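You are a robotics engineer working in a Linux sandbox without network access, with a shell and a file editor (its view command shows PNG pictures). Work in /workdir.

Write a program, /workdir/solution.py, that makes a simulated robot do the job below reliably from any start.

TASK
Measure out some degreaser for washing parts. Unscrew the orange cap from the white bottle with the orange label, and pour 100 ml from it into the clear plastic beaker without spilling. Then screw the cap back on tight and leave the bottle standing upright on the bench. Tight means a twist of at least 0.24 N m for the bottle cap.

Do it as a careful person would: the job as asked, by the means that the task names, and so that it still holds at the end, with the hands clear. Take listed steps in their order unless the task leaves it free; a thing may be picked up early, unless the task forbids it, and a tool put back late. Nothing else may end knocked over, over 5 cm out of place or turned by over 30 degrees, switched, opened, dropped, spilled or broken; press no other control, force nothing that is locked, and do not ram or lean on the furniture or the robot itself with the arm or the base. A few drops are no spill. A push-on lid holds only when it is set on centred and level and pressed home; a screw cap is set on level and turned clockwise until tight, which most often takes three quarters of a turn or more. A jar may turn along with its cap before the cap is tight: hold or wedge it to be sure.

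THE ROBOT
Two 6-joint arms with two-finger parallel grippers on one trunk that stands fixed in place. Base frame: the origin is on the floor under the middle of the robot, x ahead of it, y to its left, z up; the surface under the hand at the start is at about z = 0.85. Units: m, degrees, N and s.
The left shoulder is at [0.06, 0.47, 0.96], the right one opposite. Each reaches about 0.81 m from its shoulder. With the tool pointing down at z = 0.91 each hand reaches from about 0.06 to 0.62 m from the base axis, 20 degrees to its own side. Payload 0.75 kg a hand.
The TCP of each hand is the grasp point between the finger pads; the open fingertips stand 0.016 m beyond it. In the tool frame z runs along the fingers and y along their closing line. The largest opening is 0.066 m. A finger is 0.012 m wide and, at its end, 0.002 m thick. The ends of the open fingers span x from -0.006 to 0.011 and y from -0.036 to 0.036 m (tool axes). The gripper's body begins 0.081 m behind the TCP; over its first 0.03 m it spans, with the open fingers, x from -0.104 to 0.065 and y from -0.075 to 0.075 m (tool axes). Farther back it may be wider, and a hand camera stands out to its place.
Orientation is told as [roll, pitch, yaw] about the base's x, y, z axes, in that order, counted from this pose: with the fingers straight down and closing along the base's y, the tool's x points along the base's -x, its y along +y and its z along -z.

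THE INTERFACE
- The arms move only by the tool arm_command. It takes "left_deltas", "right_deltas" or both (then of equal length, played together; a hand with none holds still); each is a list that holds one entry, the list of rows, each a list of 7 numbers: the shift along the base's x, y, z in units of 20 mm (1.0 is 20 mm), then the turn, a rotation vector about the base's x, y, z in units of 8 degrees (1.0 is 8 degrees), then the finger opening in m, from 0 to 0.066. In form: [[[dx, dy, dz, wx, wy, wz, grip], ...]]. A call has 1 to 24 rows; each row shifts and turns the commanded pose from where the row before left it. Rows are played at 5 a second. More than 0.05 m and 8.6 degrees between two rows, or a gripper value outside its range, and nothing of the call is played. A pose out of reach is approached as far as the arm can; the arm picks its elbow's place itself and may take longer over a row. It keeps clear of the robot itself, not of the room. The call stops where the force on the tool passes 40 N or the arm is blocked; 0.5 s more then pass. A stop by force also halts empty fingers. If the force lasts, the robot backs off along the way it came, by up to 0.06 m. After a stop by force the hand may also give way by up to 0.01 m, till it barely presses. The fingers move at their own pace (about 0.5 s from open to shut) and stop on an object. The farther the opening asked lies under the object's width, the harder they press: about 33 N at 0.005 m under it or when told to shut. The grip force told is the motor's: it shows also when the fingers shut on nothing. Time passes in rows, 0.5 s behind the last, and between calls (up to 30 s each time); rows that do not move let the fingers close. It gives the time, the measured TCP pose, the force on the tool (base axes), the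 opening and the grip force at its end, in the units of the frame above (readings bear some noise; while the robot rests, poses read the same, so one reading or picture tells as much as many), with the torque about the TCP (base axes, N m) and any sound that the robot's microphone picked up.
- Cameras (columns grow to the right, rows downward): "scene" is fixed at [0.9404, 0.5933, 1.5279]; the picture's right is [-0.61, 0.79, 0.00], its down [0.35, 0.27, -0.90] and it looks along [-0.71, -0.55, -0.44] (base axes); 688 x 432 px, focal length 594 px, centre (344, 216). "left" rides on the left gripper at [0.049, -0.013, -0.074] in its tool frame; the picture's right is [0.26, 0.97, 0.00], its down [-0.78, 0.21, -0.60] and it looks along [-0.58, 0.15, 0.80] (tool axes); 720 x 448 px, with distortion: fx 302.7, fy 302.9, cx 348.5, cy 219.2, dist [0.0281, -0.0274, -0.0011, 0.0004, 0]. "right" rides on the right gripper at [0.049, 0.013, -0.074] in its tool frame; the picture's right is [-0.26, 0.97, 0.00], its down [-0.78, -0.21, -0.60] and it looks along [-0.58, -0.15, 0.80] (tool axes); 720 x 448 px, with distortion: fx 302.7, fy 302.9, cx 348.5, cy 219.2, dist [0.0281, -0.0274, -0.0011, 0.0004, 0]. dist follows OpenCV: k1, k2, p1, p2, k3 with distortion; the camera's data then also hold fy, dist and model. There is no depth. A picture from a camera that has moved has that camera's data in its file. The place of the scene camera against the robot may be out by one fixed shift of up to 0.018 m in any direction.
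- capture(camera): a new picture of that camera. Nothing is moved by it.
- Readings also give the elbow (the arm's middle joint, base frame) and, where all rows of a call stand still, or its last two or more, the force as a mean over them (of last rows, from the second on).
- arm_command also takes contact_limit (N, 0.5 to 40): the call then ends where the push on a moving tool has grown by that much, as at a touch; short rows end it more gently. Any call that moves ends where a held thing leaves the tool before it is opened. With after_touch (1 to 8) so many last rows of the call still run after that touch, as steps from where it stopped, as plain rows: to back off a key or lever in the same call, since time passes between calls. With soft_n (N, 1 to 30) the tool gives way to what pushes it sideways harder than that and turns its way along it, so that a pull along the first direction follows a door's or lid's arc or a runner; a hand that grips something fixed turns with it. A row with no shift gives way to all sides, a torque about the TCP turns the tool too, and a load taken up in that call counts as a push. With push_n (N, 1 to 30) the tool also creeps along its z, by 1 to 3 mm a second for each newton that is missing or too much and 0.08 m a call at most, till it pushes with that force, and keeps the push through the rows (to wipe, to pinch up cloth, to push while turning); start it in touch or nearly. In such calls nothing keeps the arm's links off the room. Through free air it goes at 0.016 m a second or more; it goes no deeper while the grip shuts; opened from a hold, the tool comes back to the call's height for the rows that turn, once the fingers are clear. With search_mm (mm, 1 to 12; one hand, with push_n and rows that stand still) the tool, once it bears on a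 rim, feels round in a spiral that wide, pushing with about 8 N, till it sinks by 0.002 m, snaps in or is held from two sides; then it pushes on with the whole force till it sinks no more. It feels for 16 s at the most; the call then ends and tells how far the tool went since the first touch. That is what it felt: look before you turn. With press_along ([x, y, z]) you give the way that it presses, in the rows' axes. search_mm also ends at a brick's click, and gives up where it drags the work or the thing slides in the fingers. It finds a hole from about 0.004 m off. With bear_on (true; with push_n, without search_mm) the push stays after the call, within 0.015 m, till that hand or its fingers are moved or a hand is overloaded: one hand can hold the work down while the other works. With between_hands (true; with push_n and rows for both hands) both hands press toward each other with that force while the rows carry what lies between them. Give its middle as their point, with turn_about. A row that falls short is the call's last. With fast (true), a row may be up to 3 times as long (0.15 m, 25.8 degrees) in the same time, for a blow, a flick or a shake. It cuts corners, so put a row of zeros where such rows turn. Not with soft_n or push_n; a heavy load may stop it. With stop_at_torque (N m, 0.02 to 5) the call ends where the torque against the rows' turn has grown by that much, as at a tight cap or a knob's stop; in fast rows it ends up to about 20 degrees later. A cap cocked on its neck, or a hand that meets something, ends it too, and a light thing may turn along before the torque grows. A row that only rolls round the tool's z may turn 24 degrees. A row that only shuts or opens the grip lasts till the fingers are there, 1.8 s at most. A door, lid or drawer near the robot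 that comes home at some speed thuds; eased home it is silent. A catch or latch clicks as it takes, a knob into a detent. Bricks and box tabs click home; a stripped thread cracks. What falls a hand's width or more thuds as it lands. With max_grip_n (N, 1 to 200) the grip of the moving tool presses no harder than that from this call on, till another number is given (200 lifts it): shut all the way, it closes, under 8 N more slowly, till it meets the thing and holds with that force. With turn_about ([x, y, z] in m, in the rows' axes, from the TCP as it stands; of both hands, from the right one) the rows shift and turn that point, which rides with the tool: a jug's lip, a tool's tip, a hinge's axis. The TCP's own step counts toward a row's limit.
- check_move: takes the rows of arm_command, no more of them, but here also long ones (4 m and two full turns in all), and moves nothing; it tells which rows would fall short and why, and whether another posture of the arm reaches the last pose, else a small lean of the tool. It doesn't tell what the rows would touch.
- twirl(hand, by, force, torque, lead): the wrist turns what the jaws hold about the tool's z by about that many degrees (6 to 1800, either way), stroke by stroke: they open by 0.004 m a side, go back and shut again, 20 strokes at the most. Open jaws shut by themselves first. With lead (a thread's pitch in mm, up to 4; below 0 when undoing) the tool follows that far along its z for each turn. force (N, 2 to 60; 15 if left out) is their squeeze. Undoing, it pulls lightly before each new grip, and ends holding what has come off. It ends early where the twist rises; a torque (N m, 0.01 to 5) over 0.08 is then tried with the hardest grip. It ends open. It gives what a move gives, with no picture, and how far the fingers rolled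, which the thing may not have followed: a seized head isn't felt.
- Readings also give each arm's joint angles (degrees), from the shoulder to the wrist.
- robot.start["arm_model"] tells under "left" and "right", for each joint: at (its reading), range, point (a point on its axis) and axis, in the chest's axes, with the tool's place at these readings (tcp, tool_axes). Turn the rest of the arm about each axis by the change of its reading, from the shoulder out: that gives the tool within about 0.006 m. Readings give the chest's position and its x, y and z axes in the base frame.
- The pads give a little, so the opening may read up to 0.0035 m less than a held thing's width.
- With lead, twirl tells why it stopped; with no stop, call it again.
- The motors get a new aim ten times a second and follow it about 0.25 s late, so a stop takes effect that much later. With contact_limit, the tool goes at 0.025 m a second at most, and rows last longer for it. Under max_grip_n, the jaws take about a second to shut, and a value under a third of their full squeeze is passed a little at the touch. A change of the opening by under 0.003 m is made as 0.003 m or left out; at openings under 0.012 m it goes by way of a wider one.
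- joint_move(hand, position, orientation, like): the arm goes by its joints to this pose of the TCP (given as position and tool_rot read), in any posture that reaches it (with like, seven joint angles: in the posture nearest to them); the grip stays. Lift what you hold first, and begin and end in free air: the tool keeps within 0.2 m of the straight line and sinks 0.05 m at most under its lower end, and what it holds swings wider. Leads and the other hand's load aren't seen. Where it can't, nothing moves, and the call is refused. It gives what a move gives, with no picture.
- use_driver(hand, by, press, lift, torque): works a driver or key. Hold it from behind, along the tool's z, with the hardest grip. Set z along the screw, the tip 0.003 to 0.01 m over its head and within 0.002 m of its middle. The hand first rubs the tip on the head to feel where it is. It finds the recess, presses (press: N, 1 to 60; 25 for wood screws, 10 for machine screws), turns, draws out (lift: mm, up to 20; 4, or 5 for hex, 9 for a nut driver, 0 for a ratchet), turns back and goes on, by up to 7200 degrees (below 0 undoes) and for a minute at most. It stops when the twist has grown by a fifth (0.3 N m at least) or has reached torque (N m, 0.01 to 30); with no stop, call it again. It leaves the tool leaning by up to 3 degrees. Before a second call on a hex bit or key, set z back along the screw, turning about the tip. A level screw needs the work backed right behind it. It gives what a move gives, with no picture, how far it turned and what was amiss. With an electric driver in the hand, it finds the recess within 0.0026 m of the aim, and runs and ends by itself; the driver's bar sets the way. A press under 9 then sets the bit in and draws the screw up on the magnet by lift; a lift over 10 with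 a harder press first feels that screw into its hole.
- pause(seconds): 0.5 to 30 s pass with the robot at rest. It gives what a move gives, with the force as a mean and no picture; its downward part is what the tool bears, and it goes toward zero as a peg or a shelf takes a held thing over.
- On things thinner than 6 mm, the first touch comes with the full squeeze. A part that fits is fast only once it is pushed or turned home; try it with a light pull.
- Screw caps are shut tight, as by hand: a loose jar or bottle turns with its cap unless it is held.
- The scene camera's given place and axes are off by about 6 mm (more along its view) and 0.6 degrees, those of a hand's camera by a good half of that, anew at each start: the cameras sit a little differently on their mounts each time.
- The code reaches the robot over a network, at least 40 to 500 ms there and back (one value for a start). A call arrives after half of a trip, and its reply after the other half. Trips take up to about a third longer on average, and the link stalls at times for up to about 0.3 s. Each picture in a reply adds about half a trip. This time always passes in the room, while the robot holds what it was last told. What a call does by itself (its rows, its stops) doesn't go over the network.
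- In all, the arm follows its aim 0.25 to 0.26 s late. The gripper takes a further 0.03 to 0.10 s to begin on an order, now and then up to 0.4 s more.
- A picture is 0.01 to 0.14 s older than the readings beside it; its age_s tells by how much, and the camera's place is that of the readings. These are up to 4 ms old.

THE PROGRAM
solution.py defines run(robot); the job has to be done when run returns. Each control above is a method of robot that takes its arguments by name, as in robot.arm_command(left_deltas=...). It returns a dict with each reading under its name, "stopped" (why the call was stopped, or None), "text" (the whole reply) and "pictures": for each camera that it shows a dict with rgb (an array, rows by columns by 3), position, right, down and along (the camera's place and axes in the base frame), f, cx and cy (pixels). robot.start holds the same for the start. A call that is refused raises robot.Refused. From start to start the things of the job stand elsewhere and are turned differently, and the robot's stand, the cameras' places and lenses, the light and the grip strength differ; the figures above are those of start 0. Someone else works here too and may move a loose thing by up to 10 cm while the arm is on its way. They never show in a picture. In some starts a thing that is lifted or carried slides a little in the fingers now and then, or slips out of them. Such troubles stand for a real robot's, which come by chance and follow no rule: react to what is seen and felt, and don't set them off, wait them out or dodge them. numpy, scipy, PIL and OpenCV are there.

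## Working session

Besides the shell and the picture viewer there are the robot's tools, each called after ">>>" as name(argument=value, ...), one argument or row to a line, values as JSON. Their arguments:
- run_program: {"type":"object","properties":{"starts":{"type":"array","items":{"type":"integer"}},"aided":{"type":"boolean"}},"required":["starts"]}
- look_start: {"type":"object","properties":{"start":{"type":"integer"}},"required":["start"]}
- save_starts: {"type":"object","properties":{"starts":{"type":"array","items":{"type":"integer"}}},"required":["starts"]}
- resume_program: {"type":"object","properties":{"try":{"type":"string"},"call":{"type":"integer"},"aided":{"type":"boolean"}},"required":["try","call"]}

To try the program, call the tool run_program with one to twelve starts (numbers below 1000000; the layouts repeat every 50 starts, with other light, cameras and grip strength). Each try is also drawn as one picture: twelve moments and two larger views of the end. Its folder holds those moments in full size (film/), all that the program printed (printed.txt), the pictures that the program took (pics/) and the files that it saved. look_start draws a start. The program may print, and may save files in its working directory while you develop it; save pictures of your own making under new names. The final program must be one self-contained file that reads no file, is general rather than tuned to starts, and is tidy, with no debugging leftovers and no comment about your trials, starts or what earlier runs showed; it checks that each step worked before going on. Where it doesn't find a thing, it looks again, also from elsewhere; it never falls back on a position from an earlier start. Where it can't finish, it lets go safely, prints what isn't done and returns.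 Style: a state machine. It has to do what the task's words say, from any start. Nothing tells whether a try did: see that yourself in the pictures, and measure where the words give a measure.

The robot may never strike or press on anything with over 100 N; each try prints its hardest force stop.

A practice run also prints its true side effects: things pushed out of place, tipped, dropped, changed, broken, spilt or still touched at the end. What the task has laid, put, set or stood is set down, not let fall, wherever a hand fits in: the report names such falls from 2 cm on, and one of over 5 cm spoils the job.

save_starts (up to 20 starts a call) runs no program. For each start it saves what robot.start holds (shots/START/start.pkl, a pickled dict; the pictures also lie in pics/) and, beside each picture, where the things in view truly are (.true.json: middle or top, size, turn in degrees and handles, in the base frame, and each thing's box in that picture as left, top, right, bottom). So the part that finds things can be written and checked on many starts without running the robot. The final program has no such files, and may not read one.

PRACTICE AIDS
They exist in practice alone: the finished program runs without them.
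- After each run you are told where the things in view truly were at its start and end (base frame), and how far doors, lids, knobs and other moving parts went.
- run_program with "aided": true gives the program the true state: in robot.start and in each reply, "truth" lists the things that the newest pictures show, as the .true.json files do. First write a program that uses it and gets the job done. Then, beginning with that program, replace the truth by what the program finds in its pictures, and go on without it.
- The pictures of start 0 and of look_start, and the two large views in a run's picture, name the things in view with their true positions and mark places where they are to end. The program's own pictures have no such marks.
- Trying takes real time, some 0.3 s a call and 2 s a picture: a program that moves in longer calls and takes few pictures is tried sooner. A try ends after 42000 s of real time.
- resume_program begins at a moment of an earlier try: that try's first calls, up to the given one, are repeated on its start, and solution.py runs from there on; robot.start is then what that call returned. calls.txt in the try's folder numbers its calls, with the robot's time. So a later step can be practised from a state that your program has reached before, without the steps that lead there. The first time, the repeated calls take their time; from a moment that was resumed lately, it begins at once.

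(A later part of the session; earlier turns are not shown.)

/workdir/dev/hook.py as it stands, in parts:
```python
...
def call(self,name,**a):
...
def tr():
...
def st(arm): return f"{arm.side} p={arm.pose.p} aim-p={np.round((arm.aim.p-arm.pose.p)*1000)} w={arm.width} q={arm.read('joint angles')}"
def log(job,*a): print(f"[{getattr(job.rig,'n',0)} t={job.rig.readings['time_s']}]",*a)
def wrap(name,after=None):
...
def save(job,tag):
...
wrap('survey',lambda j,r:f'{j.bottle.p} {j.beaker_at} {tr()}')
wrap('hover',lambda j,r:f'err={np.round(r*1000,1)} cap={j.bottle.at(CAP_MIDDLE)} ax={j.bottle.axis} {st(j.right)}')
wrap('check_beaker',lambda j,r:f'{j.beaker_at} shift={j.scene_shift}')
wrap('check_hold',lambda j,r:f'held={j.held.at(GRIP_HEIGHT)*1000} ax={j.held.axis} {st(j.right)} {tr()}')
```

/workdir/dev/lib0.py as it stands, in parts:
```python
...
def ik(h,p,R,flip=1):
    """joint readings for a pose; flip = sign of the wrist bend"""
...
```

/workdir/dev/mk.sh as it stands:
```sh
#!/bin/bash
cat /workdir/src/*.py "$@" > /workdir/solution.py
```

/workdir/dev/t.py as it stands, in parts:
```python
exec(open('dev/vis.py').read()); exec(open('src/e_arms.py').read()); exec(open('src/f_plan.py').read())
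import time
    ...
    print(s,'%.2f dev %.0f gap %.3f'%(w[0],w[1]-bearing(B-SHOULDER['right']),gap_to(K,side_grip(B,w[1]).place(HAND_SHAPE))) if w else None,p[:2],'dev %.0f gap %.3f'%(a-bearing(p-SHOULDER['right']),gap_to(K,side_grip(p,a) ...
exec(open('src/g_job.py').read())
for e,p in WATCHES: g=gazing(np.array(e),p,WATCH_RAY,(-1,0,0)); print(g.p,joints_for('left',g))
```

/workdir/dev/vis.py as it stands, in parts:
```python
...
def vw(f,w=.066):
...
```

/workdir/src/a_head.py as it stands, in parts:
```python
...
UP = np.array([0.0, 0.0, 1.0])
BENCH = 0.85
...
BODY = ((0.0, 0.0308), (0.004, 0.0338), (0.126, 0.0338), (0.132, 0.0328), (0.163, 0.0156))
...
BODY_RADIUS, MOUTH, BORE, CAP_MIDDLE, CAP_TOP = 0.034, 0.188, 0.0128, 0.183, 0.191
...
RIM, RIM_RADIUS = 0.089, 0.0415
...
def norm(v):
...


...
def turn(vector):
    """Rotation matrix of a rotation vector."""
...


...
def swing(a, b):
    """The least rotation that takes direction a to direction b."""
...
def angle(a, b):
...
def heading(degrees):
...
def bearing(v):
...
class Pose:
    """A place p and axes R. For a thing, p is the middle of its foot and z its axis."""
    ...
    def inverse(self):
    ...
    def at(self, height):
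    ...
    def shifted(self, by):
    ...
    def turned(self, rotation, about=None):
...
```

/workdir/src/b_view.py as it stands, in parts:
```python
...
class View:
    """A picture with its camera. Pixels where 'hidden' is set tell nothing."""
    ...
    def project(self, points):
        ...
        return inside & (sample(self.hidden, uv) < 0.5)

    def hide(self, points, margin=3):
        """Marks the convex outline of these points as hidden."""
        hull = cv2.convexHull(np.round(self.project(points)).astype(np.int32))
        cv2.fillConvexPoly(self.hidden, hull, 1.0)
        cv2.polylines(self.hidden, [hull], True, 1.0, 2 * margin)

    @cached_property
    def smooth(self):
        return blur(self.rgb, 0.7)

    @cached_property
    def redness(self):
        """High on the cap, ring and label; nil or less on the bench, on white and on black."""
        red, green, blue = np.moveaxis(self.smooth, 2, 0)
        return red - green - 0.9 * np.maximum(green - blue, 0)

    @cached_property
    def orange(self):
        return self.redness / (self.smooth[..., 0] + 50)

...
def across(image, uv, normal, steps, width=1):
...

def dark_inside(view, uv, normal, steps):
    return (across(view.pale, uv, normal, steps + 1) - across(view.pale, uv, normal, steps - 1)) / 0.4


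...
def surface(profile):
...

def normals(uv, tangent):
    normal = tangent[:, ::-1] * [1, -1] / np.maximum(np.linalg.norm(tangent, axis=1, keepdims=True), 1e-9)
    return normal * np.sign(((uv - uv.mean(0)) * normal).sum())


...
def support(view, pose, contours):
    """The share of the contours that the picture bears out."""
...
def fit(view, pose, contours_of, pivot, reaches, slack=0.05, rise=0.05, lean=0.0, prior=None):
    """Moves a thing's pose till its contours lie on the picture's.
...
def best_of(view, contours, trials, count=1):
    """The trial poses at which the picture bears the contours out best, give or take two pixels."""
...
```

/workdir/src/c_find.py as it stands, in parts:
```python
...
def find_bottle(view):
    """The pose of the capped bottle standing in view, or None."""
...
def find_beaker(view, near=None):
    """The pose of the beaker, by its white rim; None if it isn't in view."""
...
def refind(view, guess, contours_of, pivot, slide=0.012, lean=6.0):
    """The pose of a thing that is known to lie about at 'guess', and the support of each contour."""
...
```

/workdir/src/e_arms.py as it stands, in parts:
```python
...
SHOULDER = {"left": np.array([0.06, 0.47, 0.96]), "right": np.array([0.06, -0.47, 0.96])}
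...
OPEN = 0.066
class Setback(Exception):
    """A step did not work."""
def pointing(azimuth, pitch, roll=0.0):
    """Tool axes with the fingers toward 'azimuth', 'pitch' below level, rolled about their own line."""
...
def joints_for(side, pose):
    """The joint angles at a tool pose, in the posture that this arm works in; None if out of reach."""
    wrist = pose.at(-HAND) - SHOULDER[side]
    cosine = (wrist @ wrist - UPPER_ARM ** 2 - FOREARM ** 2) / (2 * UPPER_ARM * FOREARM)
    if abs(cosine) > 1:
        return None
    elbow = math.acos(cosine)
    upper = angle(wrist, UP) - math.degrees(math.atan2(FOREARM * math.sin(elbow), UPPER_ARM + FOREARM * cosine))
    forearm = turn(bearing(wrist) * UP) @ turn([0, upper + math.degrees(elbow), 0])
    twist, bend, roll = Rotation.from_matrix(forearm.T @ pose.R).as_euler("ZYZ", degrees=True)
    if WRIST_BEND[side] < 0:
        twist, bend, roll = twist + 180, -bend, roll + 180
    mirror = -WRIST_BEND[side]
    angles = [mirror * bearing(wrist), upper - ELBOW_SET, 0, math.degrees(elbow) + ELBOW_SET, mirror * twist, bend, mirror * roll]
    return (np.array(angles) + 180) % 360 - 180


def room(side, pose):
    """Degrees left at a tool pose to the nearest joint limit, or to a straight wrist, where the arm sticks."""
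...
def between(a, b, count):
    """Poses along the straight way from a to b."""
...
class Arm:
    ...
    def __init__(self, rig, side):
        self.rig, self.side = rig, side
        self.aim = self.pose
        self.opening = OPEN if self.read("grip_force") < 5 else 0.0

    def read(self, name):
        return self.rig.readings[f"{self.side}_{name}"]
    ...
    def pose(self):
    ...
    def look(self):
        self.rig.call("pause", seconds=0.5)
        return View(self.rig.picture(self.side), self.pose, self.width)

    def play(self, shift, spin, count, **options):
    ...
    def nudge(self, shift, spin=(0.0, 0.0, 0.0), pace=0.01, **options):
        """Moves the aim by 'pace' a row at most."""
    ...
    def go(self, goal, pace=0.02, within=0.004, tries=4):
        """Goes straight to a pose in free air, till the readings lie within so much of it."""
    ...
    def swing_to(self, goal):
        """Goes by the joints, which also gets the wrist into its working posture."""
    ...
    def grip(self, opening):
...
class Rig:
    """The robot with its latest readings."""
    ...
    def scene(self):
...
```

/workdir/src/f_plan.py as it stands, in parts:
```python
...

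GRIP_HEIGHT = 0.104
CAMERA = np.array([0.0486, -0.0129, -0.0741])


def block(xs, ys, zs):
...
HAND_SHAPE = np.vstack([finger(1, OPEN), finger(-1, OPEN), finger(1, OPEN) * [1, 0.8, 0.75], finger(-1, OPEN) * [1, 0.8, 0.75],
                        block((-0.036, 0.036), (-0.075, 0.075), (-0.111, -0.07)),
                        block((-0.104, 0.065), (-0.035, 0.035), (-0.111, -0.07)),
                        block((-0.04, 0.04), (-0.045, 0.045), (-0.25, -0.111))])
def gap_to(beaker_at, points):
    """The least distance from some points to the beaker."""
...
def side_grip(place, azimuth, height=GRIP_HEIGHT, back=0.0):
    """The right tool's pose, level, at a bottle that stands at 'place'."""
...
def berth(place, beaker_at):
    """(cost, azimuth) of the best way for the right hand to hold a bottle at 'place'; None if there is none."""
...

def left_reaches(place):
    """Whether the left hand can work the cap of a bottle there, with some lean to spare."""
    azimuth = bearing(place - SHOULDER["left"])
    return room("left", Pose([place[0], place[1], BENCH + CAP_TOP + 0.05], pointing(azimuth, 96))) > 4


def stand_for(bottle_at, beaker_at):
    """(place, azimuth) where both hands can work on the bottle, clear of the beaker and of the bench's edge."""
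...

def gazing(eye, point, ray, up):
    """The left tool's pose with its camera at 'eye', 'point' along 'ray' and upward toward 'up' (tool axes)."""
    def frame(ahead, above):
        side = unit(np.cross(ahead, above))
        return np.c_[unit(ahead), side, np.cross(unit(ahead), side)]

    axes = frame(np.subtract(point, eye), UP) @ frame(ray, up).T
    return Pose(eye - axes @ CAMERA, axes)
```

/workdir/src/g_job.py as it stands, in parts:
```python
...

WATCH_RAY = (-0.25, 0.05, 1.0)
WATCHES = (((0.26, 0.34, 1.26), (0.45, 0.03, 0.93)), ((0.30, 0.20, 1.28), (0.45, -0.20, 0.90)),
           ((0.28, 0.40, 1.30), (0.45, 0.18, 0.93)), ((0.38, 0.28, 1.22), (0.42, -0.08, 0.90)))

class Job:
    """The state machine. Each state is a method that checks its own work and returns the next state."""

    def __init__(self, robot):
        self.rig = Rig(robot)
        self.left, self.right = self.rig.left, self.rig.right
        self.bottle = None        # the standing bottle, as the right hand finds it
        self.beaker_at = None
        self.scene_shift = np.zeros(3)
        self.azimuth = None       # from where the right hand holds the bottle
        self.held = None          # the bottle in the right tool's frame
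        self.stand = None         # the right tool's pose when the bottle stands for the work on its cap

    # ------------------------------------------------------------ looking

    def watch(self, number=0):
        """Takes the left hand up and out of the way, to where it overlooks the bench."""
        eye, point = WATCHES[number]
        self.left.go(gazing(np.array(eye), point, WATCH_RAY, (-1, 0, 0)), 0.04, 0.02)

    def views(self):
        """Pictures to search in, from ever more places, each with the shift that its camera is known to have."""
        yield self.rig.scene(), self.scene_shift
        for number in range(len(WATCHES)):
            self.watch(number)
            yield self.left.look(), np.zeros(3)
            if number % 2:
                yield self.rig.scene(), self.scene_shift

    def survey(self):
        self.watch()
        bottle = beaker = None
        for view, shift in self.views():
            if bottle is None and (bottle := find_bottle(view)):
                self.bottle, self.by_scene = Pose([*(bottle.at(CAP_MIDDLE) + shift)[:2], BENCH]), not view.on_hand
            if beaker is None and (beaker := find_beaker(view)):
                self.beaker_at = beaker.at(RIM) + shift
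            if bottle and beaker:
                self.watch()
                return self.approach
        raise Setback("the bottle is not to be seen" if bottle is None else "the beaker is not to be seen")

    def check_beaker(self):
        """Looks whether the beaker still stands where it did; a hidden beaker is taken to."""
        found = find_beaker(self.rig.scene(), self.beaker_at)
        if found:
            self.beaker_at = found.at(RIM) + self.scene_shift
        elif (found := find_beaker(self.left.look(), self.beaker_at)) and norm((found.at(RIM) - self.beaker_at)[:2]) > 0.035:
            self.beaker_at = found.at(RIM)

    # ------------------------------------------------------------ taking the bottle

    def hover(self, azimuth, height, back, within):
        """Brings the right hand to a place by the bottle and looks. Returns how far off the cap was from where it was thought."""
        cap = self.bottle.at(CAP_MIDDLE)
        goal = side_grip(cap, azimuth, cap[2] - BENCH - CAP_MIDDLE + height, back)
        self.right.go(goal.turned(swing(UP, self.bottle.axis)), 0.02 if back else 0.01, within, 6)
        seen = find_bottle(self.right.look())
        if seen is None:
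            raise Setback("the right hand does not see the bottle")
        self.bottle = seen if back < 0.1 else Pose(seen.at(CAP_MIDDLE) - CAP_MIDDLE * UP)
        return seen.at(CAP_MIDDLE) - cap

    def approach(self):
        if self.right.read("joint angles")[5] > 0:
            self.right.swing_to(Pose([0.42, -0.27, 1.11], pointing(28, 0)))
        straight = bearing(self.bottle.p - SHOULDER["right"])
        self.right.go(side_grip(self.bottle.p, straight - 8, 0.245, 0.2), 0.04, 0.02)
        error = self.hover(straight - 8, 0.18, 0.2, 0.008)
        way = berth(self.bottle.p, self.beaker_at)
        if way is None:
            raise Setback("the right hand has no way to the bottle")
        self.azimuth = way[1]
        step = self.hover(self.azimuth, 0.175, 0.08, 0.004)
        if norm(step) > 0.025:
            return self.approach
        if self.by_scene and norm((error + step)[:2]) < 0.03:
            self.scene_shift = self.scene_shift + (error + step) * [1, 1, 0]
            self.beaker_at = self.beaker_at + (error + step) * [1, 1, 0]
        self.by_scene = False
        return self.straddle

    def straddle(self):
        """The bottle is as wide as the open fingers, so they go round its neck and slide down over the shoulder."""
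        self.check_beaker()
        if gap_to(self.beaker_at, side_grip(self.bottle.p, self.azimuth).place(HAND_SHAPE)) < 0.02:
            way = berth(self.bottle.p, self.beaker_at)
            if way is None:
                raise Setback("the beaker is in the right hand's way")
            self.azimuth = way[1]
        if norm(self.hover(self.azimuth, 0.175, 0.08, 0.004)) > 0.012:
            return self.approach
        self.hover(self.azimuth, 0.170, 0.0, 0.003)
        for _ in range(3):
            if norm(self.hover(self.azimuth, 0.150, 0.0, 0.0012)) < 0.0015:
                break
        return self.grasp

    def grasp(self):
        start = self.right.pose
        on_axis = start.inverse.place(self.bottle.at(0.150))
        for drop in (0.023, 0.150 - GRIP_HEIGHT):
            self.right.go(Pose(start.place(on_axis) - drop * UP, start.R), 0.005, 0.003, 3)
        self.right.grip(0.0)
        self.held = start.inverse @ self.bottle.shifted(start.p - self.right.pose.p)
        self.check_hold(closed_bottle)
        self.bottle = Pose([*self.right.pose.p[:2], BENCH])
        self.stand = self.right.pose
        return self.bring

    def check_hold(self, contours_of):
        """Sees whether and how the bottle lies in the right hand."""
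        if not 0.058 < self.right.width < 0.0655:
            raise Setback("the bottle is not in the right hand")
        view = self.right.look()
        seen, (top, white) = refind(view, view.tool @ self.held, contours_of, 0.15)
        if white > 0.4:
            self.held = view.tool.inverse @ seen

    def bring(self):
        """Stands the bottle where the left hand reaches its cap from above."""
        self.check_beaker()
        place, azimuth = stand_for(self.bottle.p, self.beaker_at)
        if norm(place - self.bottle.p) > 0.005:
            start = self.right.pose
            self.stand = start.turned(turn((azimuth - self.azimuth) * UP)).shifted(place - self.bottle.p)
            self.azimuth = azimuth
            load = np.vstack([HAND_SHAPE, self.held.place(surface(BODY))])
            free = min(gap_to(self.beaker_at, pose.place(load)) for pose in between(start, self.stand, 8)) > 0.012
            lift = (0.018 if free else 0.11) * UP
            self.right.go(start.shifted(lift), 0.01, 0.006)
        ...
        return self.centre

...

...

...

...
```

```bash
cd /workdir && python - <<'E'
s=open('src/b_view.py').read()
s=s.replace('''def dark_inside(view, uv, normal, steps):
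    return (across(view.pale, uv, normal, steps + 1) - across(view.pale, uv, normal, steps - 1)) / 0.4
''','''def dark_inside(view, uv, normal, steps):
    return (across(view.bright, uv, normal, steps + 1, 2) - across(view.bright, uv, normal, steps - 1, 2)) / 40
''').replace('''    @cached_property
    def pale''','''    @cached_property
    def bright(self):
        return self.smooth.max(2)

    @cached_property
    def pale''')
open('src/b_view.py','w').write(s)

s=open('src/c_find.py').read()
s+='''

def finger_edges(view, tool):
    """The edges of the open fingers' ends, as the hand's own camera sees them."""
    contours = []
    for side in (1, -1):
        outer, inner = np.array([[0.0055, side * 0.0352, 0.0224], [-0.0055, side * 0.0352, 0.0224]])
        lines = (outer + np.outer(np.linspace(0.002, 0.030, 24), [0.221, side * 0.374, -1]),
                 outer + np.outer(np.linspace(0.15, 0.85, 8), inner - outer),
                 inner + np.outer(np.linspace(0.003, 0.035, 24), [-0.196, 0, -1]))
        middle = view.project(tool.place([0, side * 0.042, -0.01]))
        for points in lines:
            uv = view.project(tool.place(points))
            contours.append((points, normals(uv, np.gradient(uv, axis=0), middle)))
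    return [(*map(np.vstack, zip(*contours)), dark_inside)]


def camera_error(view, tool):
    """How far a hand's camera sits from its given place (tool axes), and how well the picture bears that out."""
    steps = np.arange(-0.010, 0.0101, 0.001)
    trials = [tool.shifted(tool.R @ [x, y, z]) for x in steps for y in steps for z in (-0.005, 0, 0.005)]
    seen = best_of(view, finger_edges(view, tool), trials)[0]
    seen = fit(view, seen, lambda p: finger_edges(view, p), 0, (8, 5, 3, 2), 0.005, 0.005, prior=tool)
    return -tool.inverse.place(seen.p), support(view, seen, finger_edges(view, seen))
'''
open('src/c_find.py','w').write(s)
s=open('src/b_view.py').read()
s=s.replace('''def normals(uv, tangent):
    normal = tangent[:, ::-1] * [1, -1] / np.maximum(np.linalg.norm(tangent, axis=1, keepdims=True), 1e-9)
    return normal * np.sign(((uv - uv.mean(0)) * normal).sum())''','''def normals(uv, tangent, inside=None):
    normal = tangent[:, ::-1] * [1, -1] / np.maximum(np.linalg.norm(tangent, axis=1, keepdims=True), 1e-9)
    return normal * np.sign(((uv - (uv.mean(0) if inside is None else inside)) * normal).sum())''')
open('src/b_view.py','w').write(s)

s=open('src/e_arms.py').read()
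s=s.replace('''        self.opening = OPEN if self.read("grip_force") < 5 else 0.0
''','''        self.opening = OPEN if self.read("grip_force") < 5 else 0.0
        self.camera_error, self.camera_known = np.zeros(3), 0.5
''')
s=s.replace('''        self.rig.call("pause", seconds=0.5)
        return View(self.rig.picture(self.side), self.pose, self.width)
''','''        """A picture of this hand's camera, whose true place is taken from where it sees the open fingers."""
        self.rig.call("pause", seconds=0.5)
        picture, tool = self.rig.picture(self.side), self.pose
        if self.camera_known < 0.85 and self.opening == OPEN and self.width > OPEN - 0.0005:
            error, known = camera_error(View(picture), tool)
            if known > self.camera_known:
                self.camera_error, self.camera_known = error, known
        return View({**picture, "position": picture["position"] + tool.R @ self.camera_error}, tool, self.width)
''')
s=s.replace('''    twist, bend, roll = Rotation.from_matrix(forearm.T @ pose.R).as_euler("ZYZ", degrees=True)
''','''    hand = forearm.T @ pose.R
    twist, bend, roll = bearing(hand[:, 2]), angle(hand[:, 2], UP), bearing(hand[2] * [-1, 1, 0])
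''')
open('src/e_arms.py','w').write(s)

s=open('src/f_plan.py').read()
a=s.index('def left_reaches'); b=s.index('def gazing')
s=s[:a]+'''def stand_for(bottle_at, beaker_at, to_room, to_left):
    """(place, azimuth) where both hands can work on the bottle, clear of the beaker and of the bench's edge.

    Places are as the right arm reads them; the shifts take them to the room's and to the left arm's.
    """
    xs = np.arange(min(bottle_at[0], NEAREST_STAND - to_room[0]), 0.47, 0.012)
    options = []
    for x, y in [bottle_at[:2]] + [(x, y) for x in xs for y in np.arange(0.08, 0.25, 0.012)]:
        place = np.array([x, y, BENCH])
        stretch = norm((place + to_left - SHOULDER["left"])[:2]) - LEFT_REACH
        way = berth(place, beaker_at) if -0.06 < stretch < 0.02 or not options and stretch < 0 else None
        if way and norm((place - beaker_at)[:2]) > 0.12:
            distance = norm((place - bottle_at)[:2])
            options.append((way[0] + 8 * distance + (distance > 0) + 80 * max(stretch, 0), len(options), place, way[1]))
    if not options:
        raise Setback("no place is free where both hands reach the bottle")
    return min(options)[2:]


'''+s[b:]
s=s.replace("GRIP_HEIGHT = 0.104\n","GRIP_HEIGHT = 0.104\nNEAREST_STAND = 0.385\nLEFT_REACH = 0.44\n")
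open('src/f_plan.py','w').write(s)

s=open('src/g_job.py').read()
a=s.index('class Job'); 
s=s[:a]+'''class Job:
    """The state machine. Each state is a method that checks its own work and returns the next state.

    Each arm reads the same spot differently. Places are kept as the right arm reads them.
    """

    def __init__(self, robot):
        self.rig = Rig(robot)
        self.left, self.right = self.rig.left, self.rig.right
        self.bottle = None            # the standing bottle
        self.beaker_at = None
        self.to_room = np.zeros(3)    # from the right arm's places to the scene camera's
        self.to_left = None           # from the right arm's places to the left arm's
        self.azimuth = None           # from where the right hand holds the bottle
        self.held = None              # the bottle in the right tool's frame
        self.stand = None             # the right tool's pose when the bottle stands for the work on its cap
        self.cap = None               # the cap in the left tool's frame, told as the bottle that it would close

    # ------------------------------------------------------------ looking

    def watch(self, number=0):
        """Takes the left hand up and out of the way, to where it overlooks the bench."""
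        eye, point = WATCHES[number]
        goal = gazing(np.array(eye), point, WATCH_RAY, (-1, 0, 0))
        if norm(goal.p - self.left.pose.p) > 0.03:
            self.left.swing_to(goal)

    def views(self):
        """Pictures to search in, from ever more places."""
        yield self.rig.scene()
        for number in range(len(WATCHES)):
            self.watch(number)
            yield self.left.look()
            if number % 2:
                yield self.rig.scene()

    def survey(self):
        self.watch()
        bottle = beaker = None
        for view in self.views():
            bottle, beaker = bottle or find_bottle(view), beaker or find_beaker(view)
            if bottle and beaker:
                self.bottle = Pose([*(bottle.at(CAP_MIDDLE) - self.to_room)[:2], BENCH])
                self.beaker_at = beaker.at(RIM) - self.to_room
                self.watch()
                return self.approach
        raise Setback("the bottle is not to be seen" if bottle is None else "the beaker is not to be seen")

    def check_beaker(self):
        """Looks where the beaker stands now, measured from the bottle. If it is hidden, it is taken to have stayed."""
        for look in (self.rig.scene, self.left.look):
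            view = look()
            bottle, beaker = find_bottle(view), find_beaker(view, self.beaker_at)
            shift = self.to_room
            if bottle and norm((bottle.at(CAP_MIDDLE) - self.bottle.at(CAP_MIDDLE))[:2]) < 0.06:
                shift = (bottle.at(CAP_MIDDLE) - self.bottle.at(CAP_MIDDLE)) * [1, 1, 0]
            if not view.on_hand:
                self.beaker_at, self.to_room = self.beaker_at + self.to_room - shift, shift
            if beaker:
                self.beaker_at = beaker.at(RIM) - shift
                return

    # ------------------------------------------------------------ taking the bottle

    def hover(self, azimuth, height, back, within):
        """Brings the right hand to a place by the bottle and looks. Returns how far the cap was from where it was thought."""
        cap = self.bottle.at(CAP_MIDDLE)
        goal = side_grip(cap, azimuth, cap[2] - BENCH - CAP_MIDDLE + height, back)
        self.right.go(goal.turned(swing(UP, self.bottle.axis)), 0.02 if back else 0.01, within, 6)
        seen = find_bottle(self.right.look())
        if seen is None:
            raise Setback("the right hand does not see the bottle")
        self.bottle = seen if back < 0.1 else Pose(seen.at(CAP_MIDDLE) - CAP_MIDDLE * UP)
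        return norm(seen.at(CAP_MIDDLE) - cap)

    def approach(self):
        if self.right.read("joint angles")[5] > 0:
            self.right.swing_to(Pose([0.42, -0.27, 1.11], pointing(28, 0)))
        straight = bearing(self.bottle.p - SHOULDER["right"]) - 8
        self.right.go(side_grip(self.bottle.p, straight, 0.245, 0.2), 0.04, 0.02)
        self.hover(straight, 0.18, 0.2, 0.008)
        return self.straddle if self.hover(self.choose_way(), 0.175, 0.08, 0.004) < 0.025 else self.approach

    def choose_way(self):
        self.check_beaker()
        way = berth(self.bottle.p, self.beaker_at)
        if way is None:
            raise Setback("the right hand has no way to the bottle")
        return way[1]

    def straddle(self):
        """The bottle is as wide as the open fingers, so they go round its neck and slide down over the shoulder."""
        self.azimuth = self.choose_way()
        if self.hover(self.azimuth, 0.175, 0.08, 0.004) > 0.012:
            return self.approach
        self.hover(self.azimuth, 0.170, 0.0, 0.003)
        for _ in range(3):
            if self.hover(self.azimuth, 0.150, 0.0, 0.0015) < 0.002:
                break
        return self.grasp

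    def grasp(self):
        start, neck = self.right.pose, self.bottle.at(0.150)
        for drop in (0.023, 0.150 - GRIP_HEIGHT):
            self.right.go(Pose(neck - drop * UP, start.R), 0.005, 0.003, 3)
        self.right.grip(0.0)
        self.held = Pose([GRIP_HEIGHT, 0, 0], turn([0, -90, 0]))
        self.check_hold(closed_bottle)
        self.stand = self.right.pose
        self.bottle = Pose([*self.stand.p[:2], BENCH])
        self.bench = (self.stand @ self.held).p[2]
        return self.bring

    def check_hold(self, contours_of):
        """Sees whether and how the bottle lies in the right hand."""
        if not 0.056 < self.right.width < 0.0655:
            raise Setback("the bottle is not in the right hand")
        view = self.right.look()
        seen, (top, white) = refind(view, view.tool @ self.held, contours_of, 0.15)
        if white > 0.4:
            self.held = view.tool.inverse @ seen

    def bring(self):
        """Stands the bottle where the left hand reaches its cap from above."""
        self.check_beaker()
        to_left = self.to_room if self.to_left is None else self.to_left
        place, azimuth = stand_for(self.bottle.p, self.beaker_at, self.to_room, to_left)
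        if norm(place - self.bottle.p) > 0.005:
            start = self.right.pose
            self.stand = start.turned(turn((azimuth - self.azimuth) * UP)).shifted(place - self.bottle.p)
            self.azimuth = azimuth
            load = np.vstack([HAND_SHAPE, self.held.place(surface(BODY))])
            free = min(gap_to(self.beaker_at, pose.place(load)) for pose in between(start, self.stand, 8)) > 0.012
            lift = (0.018 if free else 0.11) * UP
            self.right.go(start.shifted(lift), 0.01, 0.006)
            self.right.go(self.stand.shifted(lift), 0.015, 0.006)
            self.set_down(closed_bottle)
        return self.centre

    def set_down(self, contours_of):
        """Lowers the bottle at its stand till the bench bears it, and lets it settle upright."""
        self.check_hold(contours_of)
        level = self.bench + self.held.p[0]
        self.right.go(Pose([*self.stand.p[:2], level + 0.014], self.stand.R), 0.008, 0.004)
        heights = [self.right.pose.p[2]]
        while len(heights) < 3 or heights[-3] - heights[-1] > 0.002 or heights[-1] > level + 0.012:
            if len(heights) > 20:
                raise Setback("the bottle does not come down on the bench")
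            self.right.nudge(-0.004 * UP, pace=0.004)
            heights.append(self.right.pose.p[2])
        self.right.grip(OPEN)
        self.right.grip(0.0)
        self.check_hold(contours_of)
        self.stand = self.right.pose
        self.bottle = Pose([*self.stand.p[:2], BENCH])
        self.bench = (self.stand @ self.held).p[2]

    # ------------------------------------------------------------ taking the cap off

    def in_line(self, bottle, height):
        """The left tool's pose on the bottle's axis at some height, rolled as it is now."""
        now = self.left.pose
        return Pose(bottle.at(height), swing(now.axis, -bottle.axis) @ now.R)

    def sight_cap(self):
        seen = find_bottle(self.left.look())
        if seen is None:
            raise Setback("the left hand does not see the cap")
        return seen

    def centre(self):
        """Brings the open left hand over the cap."""
        place = self.bottle.p + (self.to_room if self.to_left is None else self.to_left)
        above = place + (CAP_TOP + 0.075) * UP - 0.02 * heading(bearing(place - SHOULDER["left"]))
        self.left.go(Pose(above, pointing(bearing(place - SHOULDER["left"]), 82)), 0.03, 0.01)
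        seen = self.sight_cap()
        known, self.to_left = self.to_left is not None, (seen.at(CAP_TOP) - self.bottle.p) * [1, 1, 0]
        if not known and room("left", self.in_line(seen, CAP_TOP + 0.04)) < 12:
            return self.bring
        self.left.go(self.in_line(seen, CAP_TOP + 0.04), 0.015, 0.004)
        return self.unscrew

    def take_cap(self, wrist):
        """Shuts the left hand on the cap, along the bottle's axis and with the wrist at some angle."""
        self.left.roll(self.left.wrist - wrist)
        seen = self.sight_cap()
        if self.left.pose.p[2] > seen.at(CAP_TOP + 0.025)[2]:
            self.left.go(self.in_line(seen, CAP_TOP + 0.022), 0.01, 0.002)
            seen = self.sight_cap()
        for _ in range(4):
            goal = self.in_line(seen, CAP_TOP + CAP_GRIP)
            if norm(goal.p - self.left.pose.p) < 0.0012 and angle(goal.axis, self.left.pose.axis) < 0.8:
                break
            self.left.go(goal, 0.006, 0.0008, 6)
            seen = self.sight_cap()
        self.cap = self.left.pose.inverse @ seen
        self.left.grip(0.0)
        if not 0.026 < self.left.width < 0.037:
            raise Setback("the left hand missed the cap")

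    def unscrew(self):
        self.take_cap(-WRIST_END)
        self.left.roll(-2 * WRIST_END, -0.0025, 15)
        return None
'''
s=s.replace("WATCH_RAY =","WRIST_END, CAP_GRIP = 165, 0.002\nWATCH_RAY =")
open('src/g_job.py','w').write(s)
s=open('dev/hook.py').read()
s=s.replace("err={np.round(r*1000,1)}","err={r*1000:.1f}").replace("shift={j.scene_shift}","to_room={j.to_room}")
s+='''wrap('sight_cap',lambda j,r:f'in tool {j.left.pose.inverse.place(r.at(CAP_TOP))*1000} {j.left.pose.R.T@r.axis} cam={j.left.camera_error*1000} {j.left.camera_known:.2f} {st(j.left)}')
wrap('take_cap',lambda j,r:f'{st(j.left)} gf={j.left.read("grip_force")} {tr()}')
'''
open('dev/hook.py','w').write(s)
E
cat > dev/e2.py <<'E'
def run(robot):
    j=Job(robot); s=j.survey
    while s: s=s()
    L=j.left; print(j.right.camera_error,j.right.camera_known)
    v=L.look(); log(j,'turned',st(L),tr()); save(j,'turned')
    p=L.pose
    for h in (.012,.025,.04,.055):
        L.go(p.shifted(h*UP),.005,.002,3); v=L.look(); log(j,'lift',h,st(L),tr())
    save(j,'off')
E
dev/mk.sh dev/hook.py dev/e2.py; python - <<'E'
exec(open('dev/vis.py').read()); exec(open('src/e_arms.py').read())
print(joints_for('right',Pose([0.3788,0.1391,0.9839],pointing(52.4,3,10))),joints_for('left',Pose([0.3853,0.1302,1.1157],pointing(-45,80,30))))
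exec(open('dev/lib0.py').read()); print(ik('right',[0.3788,0.1391,0.9839],pointing(52.4,3,10),-1),ik('left',[0.3853,0.1302,1.1157],pointing(-45,80,30),1))
for s,h in ((0,'left'),(0,'right'),(14,'left')):
    v=vw(f'shots/{s}/pics/000_{h}.png'); v.hidden[:]=0; print(camera_error(v,v.tool))
E
```

```text
[ 66.404   39.5776   0.      82.3396  27.3175 -31.7746 -12.959 ] [ 46.3485  17.6163   0.      55.9394  -0.2356  96.447  -28.6985]
[66.40398600803302, 39.577574852580064, 0, 82.33963950223448, np.float64(27.31745445831538), np.float64(-31.774601497558), np.float64(-12.958978967400185)] [46.34846720043842, 17.61632765661738, 0, 55.939375787617, np.float64(-0.23562797211141628), np.float64(96.44695601966136), np.float64(-28.698468892934812)]
(array([ 0.0029,  0.0024, -0.0034]), 0.8380920535751751)
(array([ 0.0005,  0.0044, -0.0036]), 0.8214285714285714)
(array([ 0.0002,  0.    , -0.0035]), 0.8482142857142857)
```

>>> run_program(
  starts=[0],
  aided=true,
)

```text
start 0: the program crashed; ended at 29 s after 22 calls; force stops 0; side effects: none; picture: runs/015_start0/film.png
truly, at the start (base frame, m): degreaser bottle middle [0.462, -0.044, 0.944], turned 11.0 degrees; wash beaker middle [0.512, -0.183, 0.895], turned -12.0 degrees; bottle cap middle [0.462, -0.044, 1.033], turned 11.0 degrees; test lead plug middle [0.591, 0.516, 0.855], turned 96.0 degrees; lock ring middle [0.6, -0.38, 0.9], turned -90.0 degrees
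truly, at the end (base frame, m): degreaser bottle middle [0.462, -0.044, 0.944], turned 11.0 degrees; wash beaker middle [0.512, -0.183, 0.895], turned -12.0 degrees; bottle cap middle [0.462, -0.044, 1.033], turned 11.0 degrees; left brake handle middle [0.683, -0.063, 0.862], turned to -0.0 degrees (shut 0.0, open 22.0); motor signal cable middle [0.795, -0.003, 0.858]; lock ring middle [0.6, -0.38, 0.9], turned -90.0 degrees; black motor wire middle [0.797, 0.088, 0.862]; red motor wire middle [0.805, 0.088, 0.863]
truly, parts that move: left brake handle turns from 0 (shut) to 22 (open) degrees: -0 at the start, -0 to -0 on the way, -0 at the end; right barrel adjuster turns from 0 (shut) to 1800 (open) degrees: 0 at the start, 0 to 0 on the way, 0 at the end
[2 t=1.4] survey [ 0.4748 -0.0372  0.85  ] [ 0.5234 -0.1766  0.9581] tle=[0.462, -0.044, 0.944]/0/11 cap=[0.462, -0.044, 1.033]/0/11 ker=[0.512, -0.183, 0.895]/0/-12
solution.py:974: UserWarning: Gimbal lock detected. Setting third angle to zero since it is not possible to uniquely determine all angles.
  while s: s=s()
[7 t=10.7] hover err=49.5 cap=[ 0.4332 -0.0215  1.0548] ax=[0. 0. 1.] right p=[ 0.3174 -0.1596  1.0349] aim-p=[-1. -0. -0.] w=0.0659 q=[61.9, -7.1, 0.0, 147.7, 29.7, -54.9, -18.2]
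[8 t=10.7] check_beaker [ 0.4817 -0.1612  0.9578] to_room=[ 0.0415 -0.0157 -0.    ]
[12 t=16.8] hover err=10.6 cap=[ 0.4426 -0.0257  1.052 ] ax=[-0.0309 -0.0093  0.9995] right p=[ 0.3617 -0.0556  1.0478] aim-p=[1. 2. 6.] w=0.0659 q=[69.5, 11.8, 0.0, 118.3, 55.9, -56.3, -39.4]
[13 t=16.8] check_beaker [ 0.492  -0.1641  0.9579] to_room=[ 0.0313 -0.0128 -0.    ]
[16 t=20.9] hover err=0.9 cap=[ 0.4417 -0.0259  1.052 ] ax=[-0.0406 -0.0132  0.9991] right p=[ 0.3687 -0.0549  1.0436] aim-p=[0. 3. 7.] w=0.0659 q=[70.5, 15.6, 0.0, 115.2, 59.7, -61.9, -41.0]
Traceback (most recent call last):
  File "solution.py", line 974, in run
    while s: s=s()
               ~^^
  File "solution.py", line 833, in straddle
    self.hover(self.azimuth, 0.170, 0.0, 0.003)
    ~~~~~~~~~~^^^^^^^^^^^^^^^^^^^^^^^^^^^^^^^^^
  File "solution.py", line 962, in g
    r=f(self,*a,**k); log(self,name,after(self,r) if after else ''); return r
  File "solution.py", line 809, in hover
    raise Setback("the right hand does not see the bottle")
<run_path>.Setback: the right hand does not see the bottle
```

```bash
cd /workdir && ls && wc -l src/* dev/*
```

```text
dev
pics
runs
shots
solution.py
src
start0
     106 src/a_head.py
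     252 src/b_view.py
     149 src/c_find.py
     149 src/e_arms.py
      71 src/f_plan.py
     214 src/g_job.py
      41 dev/calb.py
      49 dev/calf.py
      21 dev/camerr.py
      22 dev/e1.py
       9 dev/e2.py
      30 dev/hook.py
      73 dev/lib0.py
      20 dev/list.py
   15800 dev/m_left0.png
   17698 dev/m_left1.png
   17867 dev/m_left2.png
   17099 dev/m_right0.png
   16262 dev/m_right1.png
   17757 dev/m_right2.png
   19855 dev/m_scene0.png
   18619 dev/m_scene1.png
   19640 dev/m_scene2.png
       2 dev/mk.sh
      11 dev/mont.py
       8 dev/t.py
      12 dev/util.py
    4561 dev/v.png
      18 dev/vis.py
       9 dev/vol.py
    4418 dev/z.png
      11 dev/z.py
  170853 total
```

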